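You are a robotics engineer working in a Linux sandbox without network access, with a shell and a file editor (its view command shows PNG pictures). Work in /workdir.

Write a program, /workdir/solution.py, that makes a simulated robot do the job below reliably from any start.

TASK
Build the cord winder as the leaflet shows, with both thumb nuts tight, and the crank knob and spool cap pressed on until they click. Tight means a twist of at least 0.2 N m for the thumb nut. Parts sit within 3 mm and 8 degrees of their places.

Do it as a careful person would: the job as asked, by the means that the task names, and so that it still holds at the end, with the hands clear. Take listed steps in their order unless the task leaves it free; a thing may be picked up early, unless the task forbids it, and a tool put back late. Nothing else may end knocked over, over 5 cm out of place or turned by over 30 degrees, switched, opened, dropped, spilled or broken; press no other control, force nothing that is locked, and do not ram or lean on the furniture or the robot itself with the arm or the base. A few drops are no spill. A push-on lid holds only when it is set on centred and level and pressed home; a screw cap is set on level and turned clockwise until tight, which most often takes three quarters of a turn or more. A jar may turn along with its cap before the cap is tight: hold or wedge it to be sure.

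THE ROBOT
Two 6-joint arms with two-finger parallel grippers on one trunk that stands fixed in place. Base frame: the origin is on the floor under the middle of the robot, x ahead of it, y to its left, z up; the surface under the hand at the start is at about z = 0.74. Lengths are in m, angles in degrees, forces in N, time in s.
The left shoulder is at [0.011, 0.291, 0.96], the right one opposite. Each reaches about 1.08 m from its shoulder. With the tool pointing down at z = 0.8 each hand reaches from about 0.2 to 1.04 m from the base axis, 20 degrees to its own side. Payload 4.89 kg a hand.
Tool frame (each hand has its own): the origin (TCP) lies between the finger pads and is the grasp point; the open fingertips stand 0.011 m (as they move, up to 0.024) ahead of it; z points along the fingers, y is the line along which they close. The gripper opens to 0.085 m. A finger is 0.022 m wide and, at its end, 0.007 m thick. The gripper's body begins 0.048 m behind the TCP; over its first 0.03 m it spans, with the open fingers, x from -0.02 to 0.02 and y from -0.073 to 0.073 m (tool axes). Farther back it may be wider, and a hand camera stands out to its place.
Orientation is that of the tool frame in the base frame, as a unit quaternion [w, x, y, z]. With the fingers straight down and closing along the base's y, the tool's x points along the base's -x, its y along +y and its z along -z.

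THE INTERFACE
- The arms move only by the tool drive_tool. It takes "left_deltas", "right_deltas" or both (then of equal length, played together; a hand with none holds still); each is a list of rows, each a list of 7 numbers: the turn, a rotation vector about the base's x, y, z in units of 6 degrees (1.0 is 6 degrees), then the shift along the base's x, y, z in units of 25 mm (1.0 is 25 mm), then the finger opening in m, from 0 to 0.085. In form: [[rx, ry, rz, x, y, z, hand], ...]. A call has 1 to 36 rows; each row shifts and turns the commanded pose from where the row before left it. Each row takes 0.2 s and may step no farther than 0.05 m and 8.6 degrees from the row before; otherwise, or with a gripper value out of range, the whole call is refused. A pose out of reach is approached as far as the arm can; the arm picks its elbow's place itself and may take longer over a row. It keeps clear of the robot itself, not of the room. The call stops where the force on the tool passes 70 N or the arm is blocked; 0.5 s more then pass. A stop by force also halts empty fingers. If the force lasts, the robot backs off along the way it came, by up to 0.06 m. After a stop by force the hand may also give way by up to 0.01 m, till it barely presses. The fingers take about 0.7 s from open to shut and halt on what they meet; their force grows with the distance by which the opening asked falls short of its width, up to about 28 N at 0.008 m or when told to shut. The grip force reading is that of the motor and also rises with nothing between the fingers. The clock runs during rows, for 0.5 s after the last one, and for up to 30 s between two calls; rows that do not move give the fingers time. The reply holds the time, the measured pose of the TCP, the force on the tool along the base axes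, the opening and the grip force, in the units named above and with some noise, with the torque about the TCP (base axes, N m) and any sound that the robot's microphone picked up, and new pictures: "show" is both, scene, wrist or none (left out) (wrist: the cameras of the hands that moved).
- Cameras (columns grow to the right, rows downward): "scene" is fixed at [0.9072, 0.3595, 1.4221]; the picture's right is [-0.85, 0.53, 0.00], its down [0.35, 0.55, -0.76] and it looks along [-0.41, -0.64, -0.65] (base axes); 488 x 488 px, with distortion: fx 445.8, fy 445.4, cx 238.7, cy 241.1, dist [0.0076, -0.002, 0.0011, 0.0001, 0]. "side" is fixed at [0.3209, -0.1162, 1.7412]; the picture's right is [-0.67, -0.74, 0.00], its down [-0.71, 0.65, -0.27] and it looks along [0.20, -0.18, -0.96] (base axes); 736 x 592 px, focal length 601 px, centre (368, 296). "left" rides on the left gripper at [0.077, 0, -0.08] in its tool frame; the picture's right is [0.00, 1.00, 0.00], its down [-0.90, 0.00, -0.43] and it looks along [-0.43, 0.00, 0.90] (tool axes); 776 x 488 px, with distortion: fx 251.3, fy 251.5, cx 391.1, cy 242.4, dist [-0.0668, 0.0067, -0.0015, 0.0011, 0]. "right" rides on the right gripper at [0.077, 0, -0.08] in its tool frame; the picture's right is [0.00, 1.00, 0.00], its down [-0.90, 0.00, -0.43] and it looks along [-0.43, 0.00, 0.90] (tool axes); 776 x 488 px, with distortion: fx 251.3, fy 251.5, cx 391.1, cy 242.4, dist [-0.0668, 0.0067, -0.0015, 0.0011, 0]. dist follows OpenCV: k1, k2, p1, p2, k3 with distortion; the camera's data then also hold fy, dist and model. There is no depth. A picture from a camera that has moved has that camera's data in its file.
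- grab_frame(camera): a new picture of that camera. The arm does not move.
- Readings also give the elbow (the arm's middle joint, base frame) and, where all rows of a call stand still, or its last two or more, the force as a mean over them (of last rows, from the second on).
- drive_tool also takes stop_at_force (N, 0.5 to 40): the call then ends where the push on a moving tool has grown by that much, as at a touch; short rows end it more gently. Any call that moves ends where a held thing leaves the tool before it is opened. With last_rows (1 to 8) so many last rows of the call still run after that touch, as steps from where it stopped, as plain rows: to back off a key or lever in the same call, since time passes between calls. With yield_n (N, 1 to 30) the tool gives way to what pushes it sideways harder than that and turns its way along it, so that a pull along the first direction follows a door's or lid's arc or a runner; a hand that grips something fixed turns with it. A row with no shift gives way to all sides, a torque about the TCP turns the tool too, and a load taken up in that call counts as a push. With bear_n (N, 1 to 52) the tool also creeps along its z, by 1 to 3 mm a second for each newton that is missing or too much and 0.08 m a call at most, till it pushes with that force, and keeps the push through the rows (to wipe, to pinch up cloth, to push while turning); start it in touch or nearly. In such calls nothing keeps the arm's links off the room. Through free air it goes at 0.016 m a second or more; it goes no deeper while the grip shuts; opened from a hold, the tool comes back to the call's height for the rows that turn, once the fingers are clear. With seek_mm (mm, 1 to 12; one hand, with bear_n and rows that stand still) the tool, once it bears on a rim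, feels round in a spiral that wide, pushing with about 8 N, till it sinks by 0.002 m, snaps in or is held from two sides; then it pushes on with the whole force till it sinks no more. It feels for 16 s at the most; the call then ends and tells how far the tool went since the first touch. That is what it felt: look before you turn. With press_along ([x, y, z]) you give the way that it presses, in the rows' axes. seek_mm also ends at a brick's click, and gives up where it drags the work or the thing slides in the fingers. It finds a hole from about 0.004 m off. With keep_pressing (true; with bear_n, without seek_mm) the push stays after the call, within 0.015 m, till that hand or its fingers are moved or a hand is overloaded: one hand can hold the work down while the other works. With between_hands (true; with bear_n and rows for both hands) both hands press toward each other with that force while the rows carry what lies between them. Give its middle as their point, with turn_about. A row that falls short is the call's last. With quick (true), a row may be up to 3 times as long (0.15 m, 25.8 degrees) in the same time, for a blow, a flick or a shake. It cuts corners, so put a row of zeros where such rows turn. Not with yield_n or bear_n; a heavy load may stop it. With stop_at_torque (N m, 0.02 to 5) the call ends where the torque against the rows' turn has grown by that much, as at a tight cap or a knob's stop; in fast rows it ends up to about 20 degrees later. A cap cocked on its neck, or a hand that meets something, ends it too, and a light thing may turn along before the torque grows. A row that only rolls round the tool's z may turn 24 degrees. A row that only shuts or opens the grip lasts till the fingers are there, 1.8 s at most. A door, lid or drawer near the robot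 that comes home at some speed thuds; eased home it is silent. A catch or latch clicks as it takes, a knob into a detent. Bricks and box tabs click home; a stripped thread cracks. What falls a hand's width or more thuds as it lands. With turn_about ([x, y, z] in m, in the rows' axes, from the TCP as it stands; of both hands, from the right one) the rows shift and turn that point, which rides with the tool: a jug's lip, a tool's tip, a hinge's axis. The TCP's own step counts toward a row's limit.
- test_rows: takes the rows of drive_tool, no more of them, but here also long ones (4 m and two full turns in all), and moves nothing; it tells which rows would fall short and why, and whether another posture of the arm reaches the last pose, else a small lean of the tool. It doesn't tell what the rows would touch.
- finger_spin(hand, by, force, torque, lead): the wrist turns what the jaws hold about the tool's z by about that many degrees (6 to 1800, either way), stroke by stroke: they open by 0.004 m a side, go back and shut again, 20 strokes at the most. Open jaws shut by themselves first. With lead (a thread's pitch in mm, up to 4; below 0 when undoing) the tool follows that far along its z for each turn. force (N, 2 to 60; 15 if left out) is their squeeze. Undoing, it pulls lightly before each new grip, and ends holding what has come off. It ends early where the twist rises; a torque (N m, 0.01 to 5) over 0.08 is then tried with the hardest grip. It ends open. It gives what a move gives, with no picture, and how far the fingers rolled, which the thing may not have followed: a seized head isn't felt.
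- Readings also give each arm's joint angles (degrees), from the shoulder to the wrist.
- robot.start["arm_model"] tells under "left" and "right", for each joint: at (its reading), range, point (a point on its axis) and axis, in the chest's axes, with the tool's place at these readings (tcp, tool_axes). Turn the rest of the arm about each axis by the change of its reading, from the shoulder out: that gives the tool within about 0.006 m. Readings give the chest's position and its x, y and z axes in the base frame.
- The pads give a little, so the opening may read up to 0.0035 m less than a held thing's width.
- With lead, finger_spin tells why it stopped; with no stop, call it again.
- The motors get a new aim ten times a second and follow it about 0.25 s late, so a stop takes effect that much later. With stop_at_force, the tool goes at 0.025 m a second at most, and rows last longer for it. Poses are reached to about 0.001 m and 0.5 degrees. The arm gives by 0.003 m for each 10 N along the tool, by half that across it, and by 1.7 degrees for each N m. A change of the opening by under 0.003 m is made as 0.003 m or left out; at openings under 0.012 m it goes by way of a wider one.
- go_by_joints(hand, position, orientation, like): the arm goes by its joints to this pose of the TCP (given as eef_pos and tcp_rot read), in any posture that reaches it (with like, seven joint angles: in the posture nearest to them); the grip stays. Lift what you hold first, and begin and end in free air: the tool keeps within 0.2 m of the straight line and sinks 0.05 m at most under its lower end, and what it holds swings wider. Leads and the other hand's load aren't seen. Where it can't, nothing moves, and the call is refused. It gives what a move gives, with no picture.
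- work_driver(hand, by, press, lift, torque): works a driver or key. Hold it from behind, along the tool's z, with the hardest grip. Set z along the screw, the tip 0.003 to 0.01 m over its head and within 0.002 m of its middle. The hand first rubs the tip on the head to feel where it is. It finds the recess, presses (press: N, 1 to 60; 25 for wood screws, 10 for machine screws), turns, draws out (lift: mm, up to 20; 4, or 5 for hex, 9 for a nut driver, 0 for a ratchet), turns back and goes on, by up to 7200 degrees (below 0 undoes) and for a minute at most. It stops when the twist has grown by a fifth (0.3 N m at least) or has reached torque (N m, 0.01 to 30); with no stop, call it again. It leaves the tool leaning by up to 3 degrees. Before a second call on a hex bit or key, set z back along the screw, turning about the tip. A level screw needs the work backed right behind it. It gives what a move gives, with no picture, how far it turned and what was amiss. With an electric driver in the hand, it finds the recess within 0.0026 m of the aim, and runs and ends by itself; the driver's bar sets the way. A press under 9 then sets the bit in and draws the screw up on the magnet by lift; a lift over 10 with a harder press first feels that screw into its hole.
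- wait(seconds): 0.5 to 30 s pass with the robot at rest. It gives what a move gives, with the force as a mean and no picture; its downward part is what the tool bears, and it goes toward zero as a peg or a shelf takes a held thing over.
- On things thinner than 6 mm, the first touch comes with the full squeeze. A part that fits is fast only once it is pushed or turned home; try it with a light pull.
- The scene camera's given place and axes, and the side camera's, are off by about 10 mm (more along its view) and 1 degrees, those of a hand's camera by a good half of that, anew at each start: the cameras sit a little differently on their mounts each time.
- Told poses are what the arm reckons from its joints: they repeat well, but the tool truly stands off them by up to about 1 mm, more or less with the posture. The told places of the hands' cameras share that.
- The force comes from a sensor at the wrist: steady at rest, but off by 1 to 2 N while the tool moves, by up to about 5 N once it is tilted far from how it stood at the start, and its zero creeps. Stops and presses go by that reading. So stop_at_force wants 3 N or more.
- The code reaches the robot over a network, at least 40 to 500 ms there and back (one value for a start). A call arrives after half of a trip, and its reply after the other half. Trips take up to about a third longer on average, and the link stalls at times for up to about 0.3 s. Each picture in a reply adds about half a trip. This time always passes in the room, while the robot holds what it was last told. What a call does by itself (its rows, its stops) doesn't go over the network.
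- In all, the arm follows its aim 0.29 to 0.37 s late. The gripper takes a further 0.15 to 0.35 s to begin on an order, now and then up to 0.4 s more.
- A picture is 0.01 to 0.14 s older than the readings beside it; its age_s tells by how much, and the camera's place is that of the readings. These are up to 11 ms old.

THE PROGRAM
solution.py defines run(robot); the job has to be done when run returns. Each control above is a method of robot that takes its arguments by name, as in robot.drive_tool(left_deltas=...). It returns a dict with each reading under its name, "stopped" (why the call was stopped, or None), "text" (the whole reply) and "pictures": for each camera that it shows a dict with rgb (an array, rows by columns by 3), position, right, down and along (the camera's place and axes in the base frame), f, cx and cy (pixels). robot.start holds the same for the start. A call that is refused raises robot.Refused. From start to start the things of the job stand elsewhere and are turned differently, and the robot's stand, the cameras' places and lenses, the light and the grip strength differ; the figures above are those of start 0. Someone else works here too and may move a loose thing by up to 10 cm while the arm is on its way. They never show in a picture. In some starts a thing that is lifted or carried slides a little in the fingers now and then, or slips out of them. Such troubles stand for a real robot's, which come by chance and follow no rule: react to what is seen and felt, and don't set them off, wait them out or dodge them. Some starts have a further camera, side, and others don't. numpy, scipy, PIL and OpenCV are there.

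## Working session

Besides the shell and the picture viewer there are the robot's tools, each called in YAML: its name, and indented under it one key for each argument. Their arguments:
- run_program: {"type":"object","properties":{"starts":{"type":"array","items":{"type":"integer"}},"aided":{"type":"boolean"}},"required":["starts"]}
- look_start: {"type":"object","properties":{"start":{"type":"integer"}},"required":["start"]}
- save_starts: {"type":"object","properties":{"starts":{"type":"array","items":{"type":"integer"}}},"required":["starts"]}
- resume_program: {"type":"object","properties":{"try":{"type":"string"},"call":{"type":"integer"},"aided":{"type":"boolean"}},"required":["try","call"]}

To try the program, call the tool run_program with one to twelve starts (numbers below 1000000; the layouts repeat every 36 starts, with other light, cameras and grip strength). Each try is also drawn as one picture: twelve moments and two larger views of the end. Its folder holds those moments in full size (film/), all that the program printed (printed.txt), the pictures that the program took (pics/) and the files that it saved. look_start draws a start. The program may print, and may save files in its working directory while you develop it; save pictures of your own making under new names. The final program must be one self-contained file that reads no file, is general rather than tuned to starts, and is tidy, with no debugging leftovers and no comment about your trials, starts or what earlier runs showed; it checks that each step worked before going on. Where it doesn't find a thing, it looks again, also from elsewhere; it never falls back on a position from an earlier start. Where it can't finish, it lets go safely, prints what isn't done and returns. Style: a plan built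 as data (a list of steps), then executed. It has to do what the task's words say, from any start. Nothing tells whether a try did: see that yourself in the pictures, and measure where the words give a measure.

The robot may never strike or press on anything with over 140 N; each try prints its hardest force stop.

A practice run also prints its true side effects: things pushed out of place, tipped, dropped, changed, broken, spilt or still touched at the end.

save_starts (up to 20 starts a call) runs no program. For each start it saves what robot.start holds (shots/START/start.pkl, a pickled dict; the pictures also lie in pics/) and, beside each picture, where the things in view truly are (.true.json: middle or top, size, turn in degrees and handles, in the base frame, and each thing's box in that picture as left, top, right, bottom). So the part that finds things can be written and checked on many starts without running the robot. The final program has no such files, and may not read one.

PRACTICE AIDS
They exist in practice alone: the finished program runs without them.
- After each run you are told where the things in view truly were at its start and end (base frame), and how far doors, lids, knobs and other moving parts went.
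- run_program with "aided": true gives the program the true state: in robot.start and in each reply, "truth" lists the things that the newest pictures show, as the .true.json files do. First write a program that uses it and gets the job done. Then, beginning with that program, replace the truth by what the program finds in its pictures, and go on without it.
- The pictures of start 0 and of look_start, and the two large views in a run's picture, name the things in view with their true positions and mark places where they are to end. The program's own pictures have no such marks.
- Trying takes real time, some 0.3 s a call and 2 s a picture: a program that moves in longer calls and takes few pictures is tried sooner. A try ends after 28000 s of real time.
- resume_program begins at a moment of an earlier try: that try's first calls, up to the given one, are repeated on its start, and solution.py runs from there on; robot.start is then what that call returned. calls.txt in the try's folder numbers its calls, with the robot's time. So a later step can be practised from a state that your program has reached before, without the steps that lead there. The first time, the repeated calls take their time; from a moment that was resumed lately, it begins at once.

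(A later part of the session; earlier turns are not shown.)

View /tmp/a.png

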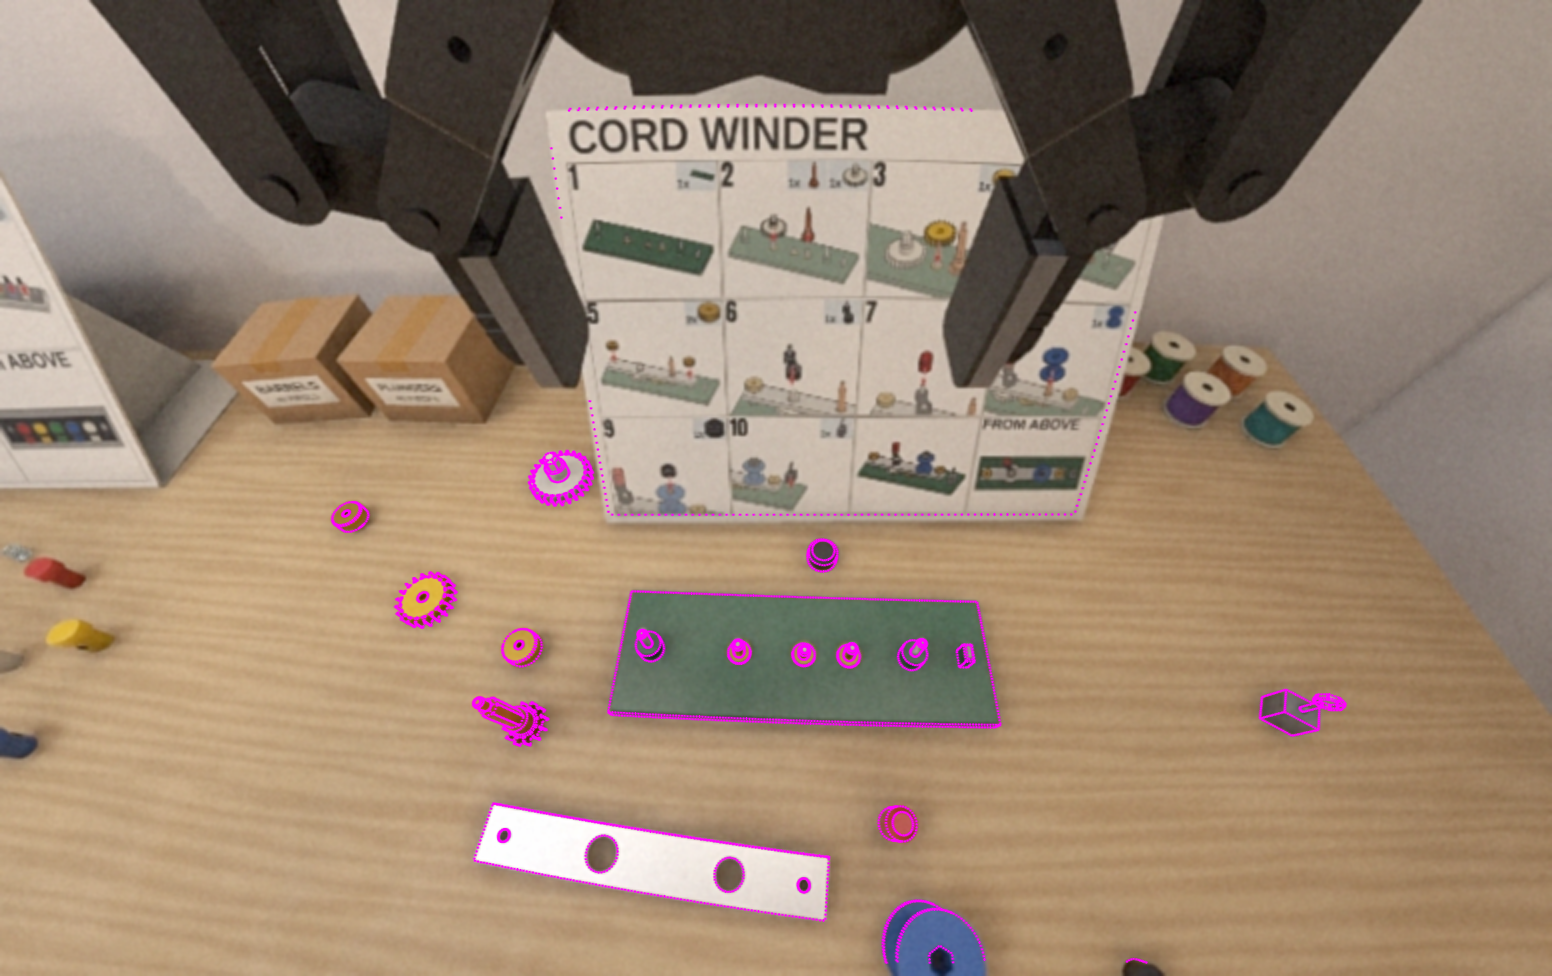

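```bash
cd /workdir; ls; ls src dev runs; cat src/a_geometry.py
```

```text
dev
pics
runs
shots
solution.py
src
start0
truth_tab.py
dev:
base.pkl
base2.pkl
data.py
explore1.py
explore2.py
explore3.py
labels.pkl
lib.py
measure.py
measure2.py
reach.py
survey.py
t_calib.py

runs:
003_start0
004_start0
005_start1
005_start14
005_start2
005_start21
005_start24
005_start25
005_start26
005_start28
005_start32
005_start33
005_start6
005_start9
006_start0

src:
a_geometry.py
b_vision.py
import functools

import cv2
import numpy as np
from scipy.spatial.transform import Rotation

MM = 0.001
UP = np.array([0.0, 0.0, 1.0])


# ---------------------------------------------------------------- poses

def pose(place=(0, 0, 0), yaw=0.0, axes=None):
    """A 4x4 pose from a place and either a turn about z (degrees) or a matrix of axes."""
    out = np.eye(4)
    out[:3, :3] = Rotation.from_euler("z", yaw, degrees=True).as_matrix() if axes is None else axes
    out[:3, 3] = place
    return out


def inverse(frame):
    return pose(-frame[:3, :3].T @ frame[:3, 3], axes=frame[:3, :3].T)


def apply(frame, points):
    return np.asarray(points, float) @ frame[:3, :3].T + frame[:3, 3]


def nudged(frame, step):
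    """The pose shifted by step[:3] and turned about its own origin by the rotation vector step[3:]."""
    return pose(frame[:3, 3] + step[:3], axes=cv2.Rodrigues(np.asarray(step[3:], float))[0] @ frame[:3, :3])


def yaw_of(frame):
    return float(np.degrees(np.arctan2(frame[1, 0], frame[0, 0])))


def lean_of(frame):
    return float(np.degrees(np.arccos(np.clip(frame[2, 2], -1, 1))))


def wrap(angle, period=360.0):
    return (angle + period / 2) % period - period / 2


def heading(degrees):
    return np.array([np.cos(np.radians(degrees)), np.sin(np.radians(degrees)), 0.0])


def unit(vectors):
    return vectors / np.maximum(np.linalg.norm(vectors, axis=-1, keepdims=True), 1e-12)


# ---------------------------------------------------------------- shapes (drawn in mm)

def ring(radius, z, x=0.0, y=0.0, sides=36, phase=0.0):
    angles = np.radians(phase) + np.arange(sides) * 2 * np.pi / sides
    return np.c_[x + radius * np.cos(angles), y + radius * np.sin(angles), np.full(sides, float(z))]


def lathe(profile, x=0.0, y=0.0, sides=36):
    """A convex turned solid, as its rings, from (radius, height) pairs."""
    return np.array([ring(radius, z, x, y, sides) for radius, z in profile])


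def block(profile, x=0.0, y=0.0):
    """A convex solid of rectangular section from (length, width, height) triples."""
    corners = np.array([[1, -1], [1, 1], [-1, 1], [-1, -1]]) / 2
    return np.array([np.c_[corners * [length, width] + [x, y], np.full(4, float(z))]
                     for length, width, z in profile])


def teeth(count, root, tip, thick, height):
    """The pointed teeth of a gear, the first along x."""
    outline = np.array([[root - 0.5, -thick / 2], [tip, -0.25], [tip, 0.25], [root - 0.5, thick / 2]])
    tooth = np.array([np.c_[outline, np.full(4, float(z))] for z in (0, height)])
    return [apply(pose(yaw=360 * k / count), tooth) for k in range(count)]


class Shape:
    """Convex solids and the rims of holes in them, with points sampled along all their edges."""

    def __init__(self, solids, holes=(), spacing=1.5):
        self.solids = [np.asarray(solid) * MM for solid in solids]
        self.holes = [np.asarray(hole) * MM for hole in holes]
        edges, planes = [], []
        for rings in self.solids:
            after = np.roll(rings, -1, axis=1)
            walls = unit(np.cross(after[:-1] - rings[:-1], rings[1:] - rings[:-1]))
            axis = unit(np.cross(rings[0, 1] - rings[0, 0], rings[0, 2] - rings[0, 1]))
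            lid = np.tile(axis, (1, rings.shape[1], 1))
            faces = np.concatenate([-lid, walls, lid])
            edges.append((rings, after, faces[:-1], faces[1:], False))
            edges.append((rings[:-1], rings[1:], walls, np.roll(walls, 1, axis=1), rings.shape[1] > 8))
            normals = np.vstack([walls.reshape(-1, 3), -axis, axis])
            anchors = np.vstack([rings[:-1].reshape(-1, 3), rings[0, 0], rings[-1, 0]])
            planes.append(np.c_[normals, (normals * anchors).sum(1)])
        for rim in self.holes:
            facing = np.tile(unit(np.cross(rim[1] - rim[0], rim[2] - rim[1])), (len(rim), 1))
            edges.append((rim, np.roll(rim, -1, axis=0), facing, -facing, False))
        start, end, first, second = (np.vstack([edge[k].reshape(-1, 3) for edge in edges]) for k in range(4))
        smooth = np.concatenate([np.full(edge[0].size // 3, edge[4]) for edge in edges])
        length = np.linalg.norm(end - start, axis=1)
        counts = np.maximum(1, np.round(length / (spacing * MM))).astype(int)
        owner = np.repeat(np.arange(len(counts)), counts)
        share = np.concatenate([(np.arange(count) + 0.5) / count for count in counts])
        self.points = start[owner] + share[:, None] * (end - start)[owner]
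        self.tangents = unit(end - start)[owner]
        self.stretch = (length / counts)[owner]
        self.first, self.second, self.smooth = first[owner], second[owner], smooth[owner]
        self.on_rim = owner >= len(counts) - sum(len(rim) for rim in self.holes)
        self.planes = np.vstack(planes).astype(np.float32)
        self.groups = np.cumsum([0] + [len(group) for group in planes[:-1]])
        self.corners = np.vstack([solid.reshape(-1, 3) for solid in self.solids])
        self.middle = (self.corners.min(0) + self.corners.max(0)) / 2
        self.radius = np.linalg.norm(self.corners - self.middle, axis=1).max()

    def hides(self, points, eye, grown=-0.15 * MM):
        """Which points the solids hide from the eye; both are given in the shape's frame."""
        normals, offsets = self.planes[:, :3], self.planes[:, 3] + grown
        room = offsets - points.astype(np.float32) @ normals.T
        slope = (eye - points).astype(np.float32) @ normals.T
        reach = room / np.where(np.abs(slope) < 1e-9, 1e-9, slope)
        enters = np.maximum.reduceat(np.where(slope <= -1e-9, reach, 0), self.groups, axis=1)
        leaves = np.minimum.reduceat(np.where(slope > -1e-9, reach, 1), self.groups, axis=1)
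        return (np.maximum(enters, 0) < np.minimum(leaves, 1)).any(1)

    def seen_from(self, eye, creases=True):
        """The indices of the edge points that show from the eye: outline, rims and, if asked, creases."""
        first = ((eye - self.points) * self.first).sum(1) > 0
        second = ((eye - self.points) * self.second).sum(1) > 0
        shown = np.where(self.on_rim, first, (first ^ second) | (creases & first & ~self.smooth))
        index = np.flatnonzero(shown)
        return index[~self.hides(self.points[index], eye)]

    def distance(self, points):
        """How far each point lies outside the solids, at the least."""
        beyond = points.astype(np.float32) @ self.planes[:, :3].T - self.planes[:, 3]
        return np.maximum.reduceat(beyond, self.groups, axis=1).min(1)


def hexagon(flats, z):
    return ring(flats / np.sqrt(3), z, sides=6)


def slab(outline, half_width):
    """A convex outline in the y-z plane, drawn out along x."""
    return np.array([np.c_[np.full(len(outline), x), outline] for x in (-half_width, half_width)])


def eyelet(radius, z, wire):
    """The arcs of an upright ring in the y-z plane."""
    angles = np.radians(np.arange(0, 361, 45))
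    ways = np.c_[np.cos(angles), np.sin(angles)]
    inner, outer = ways * (radius - wire) + [0, z], ways * radius + [0, z]
    return [slab([inner[k], outer[k], outer[k + 1], inner[k + 1]], wire / 2) for k in range(8)]


GEAR_AXES = {"large gear": -47.0, "idler gear": -0.4, "spindle gear": 32.1}
STUDS = (-111.0, 77.0)
TAB = 115.0
CRANK_ARM = 36.0

SHAPES = {
    "base": Shape(
        [block([(268.8, 89.2, 3), (268.8, 89.2, 13.5)]), block([(6, 12, 13.5), (6, 12, 28.5), (4, 10, 30)], TAB)]
        + [lathe([(8, 13.5), (8, 15.3)], x) for x in GEAR_AXES.values()]
        + [lathe([(3.9, 15.3), (3.9, top - 2), (2.5, top)], x, sides=24)
           for x, top in zip(GEAR_AXES.values(), (34.2, 26.6, 34.2))]
        + [lathe([(8.8, 13.5), (8.8, 27)], x) for x in STUDS]
        + [lathe([(3, 27), (3, 47.6), (1.8, 49.1)], x, sides=24) for x in STUDS], spacing=2),
    "large gear": Shape(
        [lathe([(23.7, 0), (23.7, 10.1)], sides=52), lathe([(8.8, 10.1), (8.8, 22.5)]),
         [hexagon(12, 22.5), hexagon(12, 33.3), hexagon(8.1, 36.5)]] + teeth(26, 23.7, 27.8, 2.2, 10.1), spacing=2),
    "idler gear": Shape(
        [lathe([(17.7, 0), (17.7, 10)], sides=40)] + teeth(20, 17.7, 21.8, 2.0, 10), [ring(4.2, 10, sides=24)], 2),
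    "spindle gear": Shape(
        [lathe([(9.6, 0), (9.6, 10)]), lathe([(8, 10), (8, 22.5)]),
         [hexagon(10, 22.5), hexagon(10, 61.6), hexagon(6, 64.3)],
         lathe([(3, 64.3), (3, 74), (2, 75.5)], sides=24)] + teeth(12, 9.6, 13.8, 1.6, 10), spacing=2),
    "bridge": Shape(
        [block([(215.9, 31.7, 0), (215.9, 31.7, 10)])],
        [ring(radius, 10, x) for radius, x in ((3.5, -94), (9.7, -30), (8.7, 49.1), (3.5, 94))], 2),
    "thumb nut": Shape(
        [lathe([(12.7, 4), (12.7, 14), (12.1, 15.1)]), lathe([(8, 0), (8, 4)])], [ring(3.1, 15.1, sides=24)]),
    "crank": Shape(
        [lathe([(11.9, 0), (11.9, 14.1)]), lathe([(8.9, 0), (8.9, 14.1)], CRANK_ARM),
         block([(22, 13.9, 1.4), (22, 13.9, 11.5)], 20), lathe([(3, 14.1), (3, 28.7), (1.8, 30.2)], CRANK_ARM, sides=24)],
        [hexagon(14.4, 14.1)]),
    "crank knob": Shape([lathe([(9.3, 0), (9.3, 24.1), (6.1, 28.2)])]),
    "spool": Shape(
        [lathe([(22.9, 0), (22.9, 3.1)], sides=48), lathe([(10.9, 3.1), (10.9, 37.1)]),
         lathe([(22.9, 37.1), (22.9, 40.2)], sides=48)], [hexagon(12.3, 40.2)]),
    "spool cap": Shape([lathe([(11.85, 0), (11.85, 11.8), (9.1, 15.1)])]),
    "cord guide": Shape(
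        [block([(18, 23.9, 0), (18, 23.9, 22.6)]), lathe([(1.7, 22.6), (1.7, 37)], sides=12)] + eyelet(8, 44.5, 2.6)),
    "leaflet": Shape([slab([(-85, 0), (95, 0), (58, 265), (55, 265)], 210)], spacing=6),
    "clutter": Shape([block([(20, 20, 0), (20, 20, 85)])], spacing=8),
}


def fingertip(opening):
    """How far the fingertips stand ahead of the tool's origin; they swing on an arc."""
    return 0.0238 - 0.057 + np.sqrt(0.057 ** 2 - (opening / 2 - 0.006) ** 2)


@functools.cache
def gripper(opening_mm):
    """The gripper with its camera, in the tool frame."""
    half, tip = opening_mm / 2, fingertip(opening_mm * MM) / MM
    finger = [([(half, tip - 37.5), (half + 7.5, tip - 37.5), (half + 7.5, tip), (half, tip)], 11),
              ([(half + 7.5, tip - 38), (half + 15, tip - 38), (half + 15, tip - 5), (half + 7.5, tip - 5)], 8),
              ([(1, -88), (max(half + 38, 73), tip - 101), (half + 38, tip - 46), (half + 15, tip - 38),
                (half + 1, tip - 38)], 17)]
    solids = [apply(pose(yaw=turn), slab(outline, width)) for outline, width in finger for turn in (0, 180)]
    solids += [block([(40, 90, -100), (40, 90, -80), (40, 50, -50)]), lathe([(42, -290), (42, -100)], sides=12),
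               block([(28, 40, -127), (28, 40, -85)], -44), block([(40, 30, -122), (40, 30, -86)], 87)]
    return Shape(solids, spacing=6)


class Thing:
    """Something on the table, in the hand or on the winder, and its pose."""

    def __init__(self, kind, frame):
        self.kind, self.frame, self.shape = kind, frame, SHAPES[kind]

    @property
    def middle(self):
        return apply(self.frame, self.shape.middle)
```

```bash
cd /workdir; cat src/b_vision.py; cat dev/lib.py dev/data.py dev/t_calib.py
```

```text
# ---------------------------------------------------------------- pictures

TABLE = 0.74
CAMERA_IN_TOOL = pose((0.0765, 0, -0.0802), axes=np.array([[0, -0.9026, -0.4305], [1, 0, 0], [0, -0.4305, 0.9026]]))
MOUNT_SPREAD = np.r_[[6 * MM] * 3, [np.radians(0.7)] * 3]


def spread(shift_mm=(0, 0, 0), turn_degrees=(0, 0, 0)):
    return np.r_[np.multiply(shift_mm, MM), np.radians(turn_degrees)]


ON_TABLE = spread((10, 10, 0), (0, 0, 15))


class Mount:
    """How a hand's camera sits off its told place, as a step in the camera's own frame."""

    def __init__(self):
        self.step = np.zeros(6)
        self.doubt = 8 * MM


class View:
    """A picture of a hand's camera, with the geometry to look things up in it."""

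    def __init__(self, picture, mount, opening):
        self.image = cv2.GaussianBlur(picture["rgb"].astype(np.float32), (0, 0), 0.6)
        self.matrix = np.array([[picture["f"], 0, picture["cx"]],
                                [0, picture.get("fy", picture["f"]), picture["cy"]], [0, 0, 1]])
        self.distortion = np.array(picture.get("dist", np.zeros(5)), float)
        left, _, right = np.linalg.svd(np.c_[picture["right"], picture["down"], picture["along"]])
        self.told = pose(picture["position"], axes=left @ right)
        self.tool = self.told @ inverse(CAMERA_IN_TOOL)
        self.mount, self.gripper = mount, gripper(round(opening / MM))

    @property
    def camera(self):
        return self.told @ nudged(np.eye(4), self.mount.step)

    def project(self, points):
        """Pixels of points; what lies far outside the lens's field lands outside the picture."""
        local = apply(inverse(self.camera), points)
        x, y = (local[..., k] / np.maximum(local[..., 2], 1e-3) for k in (0, 1))
        k1, k2, p1, p2, k3 = self.distortion
        square = np.minimum(x * x + y * y, 5.0)
        radial = 1 + square * (k1 + square * (k2 + square * k3))
        x, y = np.clip(x, -3, 3), np.clip(y, -3, 3)
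        bent = np.stack([x * radial + 2 * p1 * x * y + p2 * (square + 2 * x * x),
                         y * radial + 2 * p2 * x * y + p1 * (square + 2 * y * y)], axis=-1)
        return bent * np.diag(self.matrix)[:2] + self.matrix[:2, 2]

    def on_plane(self, pixels, height):
        """Where the rays through these pixels meet a level plane."""
        flat = cv2.undistortPointsIter(np.asarray(pixels, float).reshape(-1, 1, 2), self.matrix, self.distortion,
                                       None, None, (cv2.TERM_CRITERIA_COUNT, 20, 0))[:, 0]
        camera = self.camera
        rays = np.c_[flat, np.ones(len(flat))] @ camera[:3, :3].T
        return camera[:3, 3] + rays * ((height - camera[2, 3]) / np.minimum(rays[:, 2:], -0.05))

    def shows(self, points, blockers=(), border=6):
        """Which points lie in the picture and behind neither the fingers nor the blockers."""
        pixels = self.project(points)
        shown = ((pixels > border) & (pixels < np.array(self.image.shape[1::-1]) - border)).all(1)
        eye = self.camera[:3, 3]
        covers = [(self.gripper, self.tool, self.mount.doubt)] + [(thing.shape, thing.frame, MM) for thing in blockers]
        for shape, frame, margin in covers:
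            back = inverse(frame)
            local, local_eye = apply(back, points), apply(back, eye)
            aside = np.linalg.norm(np.cross(unit(local - local_eye), shape.middle - local_eye), axis=1)
            index = np.flatnonzero(shown & (aside < shape.radius + margin))
            if len(index):
                near_eye = local[index] + 0.8 * (local_eye - local[index])
                shown[index] = ~shape.hides(local[index], near_eye if shape is self.gripper else local_eye, margin)
        return shown

    def sample(self, pixels, layer=None, method=cv2.INTER_LINEAR):
        pixels = np.asarray(pixels, np.float32)
        return cv2.remap(self.image if layer is None else layer, pixels[..., 0], pixels[..., 1], method,
                         borderMode=cv2.BORDER_REPLICATE)


class Edges:
    """A thing's edges as one view should show them, matched with the nearest edges in the picture."""

    def __init__(self, view, thing, blockers=(), creases=True):
        shape, frame = thing.shape, thing.frame
        index = shape.seen_from(apply(inverse(frame), view.camera[:3, 3]), creases)
        points = apply(frame, shape.points[index])
        shown = view.shows(points, [other for other in blockers if other is not thing])
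        self.view, self.points, index = view, points[shown], index[shown]
        self.share = shown.sum() / max(len(shown), 1)
        self.pixels = view.project(self.points)
        along = (view.project(self.points + 1e-4 * shape.tangents[index] @ frame[:3, :3].T) - self.pixels) / 1e-4
        self.length = np.linalg.norm(along, axis=1) * shape.stretch[index]
        self.along = unit(along)
        self.across = self.along[:, ::-1] * [1, -1]

    def match(self, reach):
        """Finds each point's gap (pixels) to an edge within reach, and how clear that edge is (0 to 1)."""
        steps = np.arange(-reach - 1, reach + 1.01, 0.25)
        lines = self.pixels[:, None] + steps[:, None] * self.across[:, None]
        profile = np.mean([self.view.sample(lines + shift * self.along[:, None], method=cv2.INTER_CUBIC)
                           for shift in (-0.8, 0, 0.8)], axis=0)
        slope = np.linalg.norm(profile[:, 4:] - profile[:, :-4], axis=2)
        before, here, after = slope[:, :-2], slope[:, 1:-1], slope[:, 2:]
        merit = (here >= np.maximum(before, after)) * here * np.exp(-0.5 * (steps[3:-3] / reach) ** 2)
        best = np.arange(len(merit)), merit.argmax(1)
        before, here, after = before[best], here[best], after[best]
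        vertex = np.clip(0.5 * (before - after) / np.minimum(before - 2 * here + after, -1e-6), -1, 1)
        self.gap = steps[3:-3][best[1]] + 0.25 * vertex
        self.clarity = (merit[best] > 0) * here ** 2 / (here ** 2 + 12.0 ** 2)
        return self

    def slopes(self, frame):
        """How the points move across their edges (pixels) with a small step of the thing in this frame."""
        pull = np.stack([((self.view.project(self.points + 1e-4 * axis) - self.pixels) * self.across).sum(1) / 1e-4
                         for axis in np.eye(3)], axis=1)
        return np.c_[pull @ frame[:3, :3], np.cross(self.points - frame[:3, 3], pull) @ frame[:3, :3]]


def matched(views, thing, reach, blockers=(), creases=True):
    found = [Edges(view, thing, blockers, creases) for view in views]
    return [edges.match(reach) for edges in found if len(edges.points) >= 8]


def robust_step(slopes, matches, reach, offset, spreads):
    """The step that closes most gaps, drawn towards the starting guess, from which it stands off by offset."""
    gaps = np.concatenate([edges.gap for edges in matches])
    trust = np.concatenate([edges.clarity * np.minimum(edges.length, 3) for edges in matches])
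    scaled = slopes * spreads
    drawn = offset / np.where(spreads > 0, spreads, np.inf)
    step = np.zeros(len(spreads))
    for scale in np.geomspace(1.5, 0.4, 6) * reach:
        weights = trust / (1 + ((gaps - scaled @ step) / scale) ** 2) ** 2
        step = np.linalg.solve(scaled.T @ (scaled * weights[:, None]) + np.eye(len(step)),
                               scaled.T @ (weights * gaps) - drawn)
    return step * spreads


def fit(thing, views, spreads=ON_TABLE, reaches=(4, 2.5, 1.5, 1.5), blockers=(), about=None):
    """Moves a thing onto its edges in the pictures. The spreads hold in the frame `about`."""
    start, total = thing.frame, np.zeros(6)
    about = pose(start[:3, 3]) if about is None else about
    for reach in reaches:
        matches = matched(views, thing, reach, blockers, creases=reach < 3)
        if not matches:
            return
        moved = about @ pose(total[:3])
        total += robust_step(np.vstack([edges.slopes(moved) for edges in matches]), matches, reach, total, spreads)
        thing.frame = about @ nudged(np.eye(4), total) @ inverse(about) @ start


def agreement(thing, views, blockers=()):
    """The share of a thing's outline and rims that the pictures bear out."""
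    matches = matched(views, thing, 2, blockers, creases=False)
    total = sum(edges.length.sum() for edges in matches)
    borne = sum((edges.length * edges.clarity / (1 + (edges.gap / 0.9) ** 4)).sum() for edges in matches)
    return borne / max(total, 30)


def calibrate(things, views, reaches):
    """Fits the cameras' mounts together with the places of things that stand on the table."""
    mounts = list({id(view.mount): view.mount for view in views}.values())
    spreads = np.concatenate([MOUNT_SPREAD] * len(mounts) + [ON_TABLE] * len(things))
    for reach in reaches:
        rows, matches = [], []
        for number, thing in enumerate(things, len(mounts)):
            for edges in matched(views, thing, reach, things, creases=reach < 3):
                row = np.zeros((len(edges.points), len(spreads) // 6, 6))
                row[:, number] = edges.slopes(pose(thing.frame[:3, 3]))
                row[:, mounts.index(edges.view.mount)] = -edges.slopes(edges.view.camera)
                rows.append(row.reshape(len(row), -1))
                matches.append(edges)
        if not matches:
            return
        offset = np.concatenate([mount.step for mount in mounts] + [np.zeros(6 * len(things))])
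        steps = robust_step(np.vstack(rows), matches, reach, offset, spreads).reshape(-1, 6)
        for mount, step in zip(mounts, steps):
            mount.step = mount.step + step
        for thing, step in zip(things, steps[len(mounts):]):
            thing.frame = nudged(thing.frame, step)
    for mount in mounts:
        mount.doubt = 1.5 * MM
import sys,glob,pickle,os,json,time
for _f in sorted(glob.glob('/workdir/src/*.py')):
    exec(compile(open(_f).read(),_f,'exec'))
exec(open('/workdir/dev/lib.py').read())
NAMES={'winder base':'base','gear bridge':'bridge','empty spool':'spool'}
def truth_things(replies):
    T={}
    for r in replies:
        for t in r.get('truth',[]): T[(t['name'],tuple(t['centre']))]=t
    out=[]
    for t in T.values():
        k=NAMES.get(t['name'],t['name'])
        if k in SHAPES:
            p=np.array(t['centre']); p[2]=TABLE
            if k=='crank': p-=heading(t['yaw'])*0.0165
            out.append(Thing(k,pose(p,t['yaw'])))
    return out
def load(path):
    log=pickle.load(open(path,'rb')); M={'left':Mount(),'right':Mount()}; views=[]
    for tag,r in log:
        for h,p in r['pictures'].items():
            if h in M: v=View(p,M[h],r[h+'_width']); v.tag=tag; v.hand=h; v.rgb=p['rgb']; views.append(v)
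    return views,M,truth_things([r for _,r in log])
def draw(view,things,blockers=(),S=2,box=None):
    im=cv2.resize((255*(view.image[:,:,::-1]/255)**.75).astype(np.uint8),None,fx=S,fy=S,interpolation=cv2.INTER_CUBIC)
    for t in things:
        e=Edges(view,t,blockers)
        for q in (e.pixels+.5)*S-.5: cv2.circle(im,(int(q[0]*8),int(q[1]*8)),5,(255,0,255),-1,cv2.LINE_AA,3)
    if box: im=im[box[1]*S:box[3]*S,box[0]*S:box[2]*S]
    return np.ascontiguousarray(im[::-1,::-1])
exec(open('/workdir/dev/data.py').read())
out={}
for path in sorted(glob.glob('/workdir/runs/005*/log.pkl')):
    views,M,things=load(path); t0=time.time()
    parts=[t for t in things if t.kind!='leaflet']; T0=[t.frame.copy() for t in parts]
    sv=[v for v in views if v.tag!='base']
    calibrate(parts,sv,(8,6,4,2.5,1.5)); a=M['right'].step.copy()
    err=np.array([t.frame[:2,3]-f[:2,3] for t,f in zip(parts,T0)])*1000
    base=[t for t in parts if t.kind=='base']
    calibrate(base,[v for v in views if v.tag=='base'],(3,2,1.5))
    print(path.split('/')[-2],'L',(M['left'].step*1000).round(1),'R',(a*1000).round(1),'d',((M['right'].step-a)*1000).round(1),'err',err.mean(0).round(1),abs(err).max().round(1),round(time.time()-t0,1))
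    M['right'].step=a
    print('    ',' '.join('%s %.2f'%(t.kind[:7],agreement(t,sv,things)) for t in sorted(things,key=lambda t:t.kind)))
    out[path]=({h:m.step for h,m in M.items()},[(t.kind,t.frame) for t in things])
    if 'start25' in path: cv2.imwrite('/tmp/a.png',draw(sv[8],things,things))
pickle.dump(out,open('/workdir/dev/labels.pkl','wb'))
```

```bash
cd /workdir; cat dev/explore3.py; cat dev/survey.py; cat dev/reach.py; ls pics; cat runs/006_start0/printed.txt | cut -c1-600 | head -60
```

```text
import numpy as np, cv2, pickle, time, os
from scipy.spatial.transform import Rotation as Rot
def R_of(q): return Rot.from_quat([q[1],q[2],q[3],q[0]]).as_matrix()
def down(yaw=0,pitch=0):
    return Rot.from_euler('z',yaw,degrees=True).as_matrix()@Rot.from_euler('y',-pitch,degrees=True).as_matrix()@np.diag([-1.,1,-1])
def run(robot):
    S={'r':robot.start}; log=[]
    C={h:(np.array(robot.start[h+'_eef_pos']),R_of(robot.start[h+'_tcp_rot'])) for h in ('left','right')}
    def move(h,p,R,w=0.085,step=0.045,tail=1,say=True,**k):
        p0,R0=C[h]
        d=np.array(p)-p0; rv=Rot.from_matrix(R@R0.T).as_rotvec(degrees=True)
        n=int(max(1,np.ceil(np.linalg.norm(d)/step),np.ceil(np.linalg.norm(rv)/8.5)))
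        rows=[list(rv/n/6)+list(d/n/0.025)+[w]]*n+[[0]*6+[w]]*tail
        S['r']=r=robot.drive_tool(**{h+'_deltas':rows},**k); C[h]=(np.array(p),R)
        if say: print(np.round((np.array(r[h+'_eef_pos'])-p)*1000,1),r['stopped'] or '',end=' ')
        return r
    p=np.array([0.66,-0.36,0.86])
    move('right',p,down())
    for ax in range(3):
        print('\naxis',ax)
        for i in range(9):
            p=p+np.eye(3)[ax]*0.0002*(1 if i<6 else -1); move('right',p,down())
    print('\nz 5mm')
    for i in range(5):
        p=p-[0,0,0.005]; move('right',p,down())
    p=np.array([0.62,-0.33,0.80]); p[1]=-0.5; move('right',p+[0,0,.06],down()); move('right',p,down(),w=0,tail=4)
    r=move('right',p-[0,0,0.045],down(),w=0,step=0.0015,stop_at_force=4); print('\n',r['right_eef_pos'],r['right_force'],r['clock'],r['text'][:300])
    r=robot.wait(seconds=0.5); print(r['right_eef_pos'],r['right_mean force'])
    for k in range(3):
        r=robot.drive_tool(right_deltas=[[0,0,0,0,0,-0.02,0],[0]*7,[0]*7]); print(r['right_eef_pos'],r['right_mean force'])
    r=robot.drive_tool(right_deltas=[[0,0,0,0,0,0.4,0],[0]*7,[0]*7]); print(r['right_eef_pos'],r['right_mean force'],r['clock'])
    r=robot.drive_tool(right_deltas=[[0]*7]*10,bear_n=6); print(r['right_eef_pos'],r['right_force'],r['clock'],r['stopped'],r['text'][:300])
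    r=robot.drive_tool(right_deltas=[[0]*7]*2); print(r['right_eef_pos'],r['right_mean force'],r['clock'])
    C['right']=(np.array(r['right_eef_pos']),down())
    move('right',(0.62,-0.5,0.9),down())
    R=down(-90,64.5)
    move('left',(0.62,0.0,0.95),down(-90,0)); move('left',np.array([0.62,0.10,0.96])-R@[0.0765,0,-0.08],R)
    for yaw,w in ((90,0.085),(90,0.05),(90,0.03),(90,0.012),(0,0.03)):
        r=move('right',(0.62,-0.17,0.90),down(yaw),w=w,tail=5)
        log.append((r,robot.grab_frame(camera='left')))
    pickle.dump(log,open('log.pkl','wb'))
    print(os.getcwd(),os.path.exists('/workdir/NOTES.md'))
import numpy as np, cv2, pickle, time
from scipy.spatial.transform import Rotation as Rot
def R_of(q): return Rot.from_quat([q[1],q[2],q[3],q[0]]).as_matrix()
def down(yaw=0,pitch=0):
    return Rot.from_euler('z',yaw,degrees=True).as_matrix()@Rot.from_euler('y',-pitch,degrees=True).as_matrix()@np.diag([-1.,1,-1])
def run(robot):
    S={'r':robot.start}; log=[('start',robot.start)]
    C={h:(np.array(robot.start[h+'_eef_pos']),R_of(robot.start[h+'_tcp_rot'])) for h in ('left','right')}
    def move(h,p,R,w=0.085,step=0.045,tail=1,**k):
        p0,R0=C[h]
        d=np.array(p)-p0; rv=Rot.from_matrix(R@R0.T).as_rotvec(degrees=True)
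        n=int(max(1,np.ceil(np.linalg.norm(d)/step),np.ceil(np.linalg.norm(rv)/8.5)))
        rows=[list(rv/n/6)+list(d/n/0.025)+[w]]*n+[[0]*6+[w]]*tail
        S['r']=r=robot.drive_tool(**{h+'_deltas':rows},**k); C[h]=(np.array(p),R)
        print(np.round((np.array(r[h+'_eef_pos'])-p)*1000,1),r['stopped'] or '',end=' ')
        if r['pictures']: log.append((S.get('tag'),r))
        return r
    S['tag']='survey'
    for x,y,yaw,pitch in [(0.52,0.06,-35,0),(0.78,0.08,0,8),(0.74,0.22,45,0)]:
        move('left',(x,y,1.05),down(yaw,pitch),show='wrist')
    move('left',(0.45,0.45,1.05),down())
    for x,y,yaw,pitch in [(0.52,-0.58,0,0),(0.72,-0.68,-45,0),(0.86,-0.52,0,8),(0.84,-0.22,0,8),(0.70,-0.12,60,0),(0.52,-0.24,0,0),(0.69,-0.36,0,0)]:
        move('right',(x,y,1.05),down(yaw,pitch),show='wrist')
    S['tag']='base'
    b=[t for _,r in log for t in r['truth'] if t['name']=='winder base'][-1]['centre']
    c=np.array(b[:2])-[.06,-.42]; c=c*min(1,0.86/np.hypot(*c))+[.06,-.42]
    for yaw in (-75,0,75):
        move('right',(c[0],c[1],0.87),down(yaw),show='wrist')
    for _,r in log:
        for k in ('scene','side'): r['pictures'].pop(k,None)
    pickle.dump(log,open('log.pkl','wb'))
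import json,glob,pickle,numpy as np
for s in range(36):
    T={}
    for f in sorted(glob.glob(f'shots/{s}/pics/*.true.json')):
        for t in json.load(open(f))['things']:
            T[(t['name'],tuple(t['centre']))]=t
    out=[]
    for k,t in sorted(T.items()):
        if 'plunger' in k[0] or 'leaf' in k[0]: continue
        c=np.array(t['centre'][:2]); dr=np.hypot(*(c-[.06,-.42])); dl=np.hypot(*(c-[.06,.42]))
        if k[0]=='winder base':
            u=np.array([np.cos(np.radians(t['yaw'])),np.sin(np.radians(t['yaw']))])
            b=' '.join('R%.2f/L%.2f'%(np.hypot(*(c+a*u-[.06,-.42])),np.hypot(*(c+a*u-[.06,.42]))) for a in (-.112,.116))
        elif dr>0.89: out.append('%s R%.2f/L%.2f'%(k[0].split()[0],dr,dl))
    print(s,b,'|','; '.join(out))
[-0.3  0.6  0.2]  
axis 0
[ 0.1 -0.3  0.5]  [-0.1 -0.2  0.5]  [-0.3 -0.2  0.5]  [0.1 0.7 0.2]  [0.  0.7 0.2]  [-0.2  0.7  0.2]  [0.  0.7 0.2]  [0.2 0.7 0.2]  [0.4 0.7 0.2]  
axis 1
[0.4 0.5 0.2]  [0.4 0.3 0.2]  [0.4 0.1 0.2]  [ 0.4 -0.1  0.2]  [ 0.4 -0.3  0.2]  [0.1 0.5 0.4]  [0.2 0.6 0.3]  [0.2 0.8 0.3]  [-0.5  0.2  0.2]  
axis 2
[-0.5  0.3  0. ]  [-0.5  0.3 -0.2]  [-0.5  0.3 -0.4]  [-0.3  0.2  0.6]  [-0.3  0.2  0.3]  [-0.3  0.2  0.1]  [-0.3  0.2  0.3]  [-0.3  0.2  0.5]  [-0.3  0.2  0.7]  
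z 5mm
[-0.5  0.4  0.6]  [-0.6  0.3  0.6]  [-0.2  0.2  0.3]  [-0.1 -0.1  0. ]  [-0.2  0.1  0.1]  [-0.2  0.4  0.5]  [0.4 0.3 0.3]  [0.6 0.2 8.7] stopped in row 27 (right hand): the force on the tool changed by as much as was asked; the commanded pose now lies on the row's line, as far along as the tool got 
 [0.6206, -0.4998, 0.7637] [-0.9, 0.4, 0.6] 53.8 clock: 53.8
left_eef_pos: [0.6439, 0.057, 1.0131]
left_tcp_rot: [0.001, 0.002, 1.0, 0.0]
left_force: [0.0, -0.4, -0.7]
left_wrist_torque: [0.05, -0.01, 0.01]
left_width: 0.0852
left_grip_force: 0.1
left_joint angles: [20.6, 26.8, 0.0, 75.7, 102.5, 90.0, 20.4]
left_elbow: [0.237, 0.3461, 1.3391]
righ
[0.6206, -0.4998, 0.7637] [-0.97, 0.29, 0.22]
[0.6206, -0.4998, 0.7637] [-0.9, 0.26, 0.16]
[0.6206, -0.4998, 0.7637] [-1.41, 0.28, 2.6]
[0.6206, -0.4998, 0.7637] [-1.36, 0.26, 2.64]
[0.6205, -0.4997, 0.7717] [-1.16, -0.2, 0.15] 60.9
[0.6203, -0.4996, 0.7638] [-1.5, 0.6, 4.8] 63.8 None clock: 63.8
left_eef_pos: [0.6438, 0.0571, 1.0132]
left_tcp_rot: [0.001, 0.002, 1.0, 0.0]
left_force: [0.3, -0.1, -0.4]
left_mean force: [-0.07, -0.27, -0.43]
left_wrist_torque: [0.01, 0.03, 0.0]
left_width: 0.0852
left_grip_force: 0.0
left_joint angles: [20.6, 26.8, 0.0, 75.7, 102.5, 90.0, 20.4]
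le
[0.6203, -0.4996, 0.7638] [-1.75, 0.62, 4.81] 65.1
[-0.6  0.2 -2.4]  [ 0.2 -0.1  0.6]  [-0.3  0.1  0.8]  [-0.4 -0.1 -3.1]  [-0.4 -0.1 -3.1]  [-0.4 -0.1 -3.1]  [-0.4 -0.1 -3.1]  [-0.3 -0.2 -3. ]  /workdir/runs/006_start0 True
```

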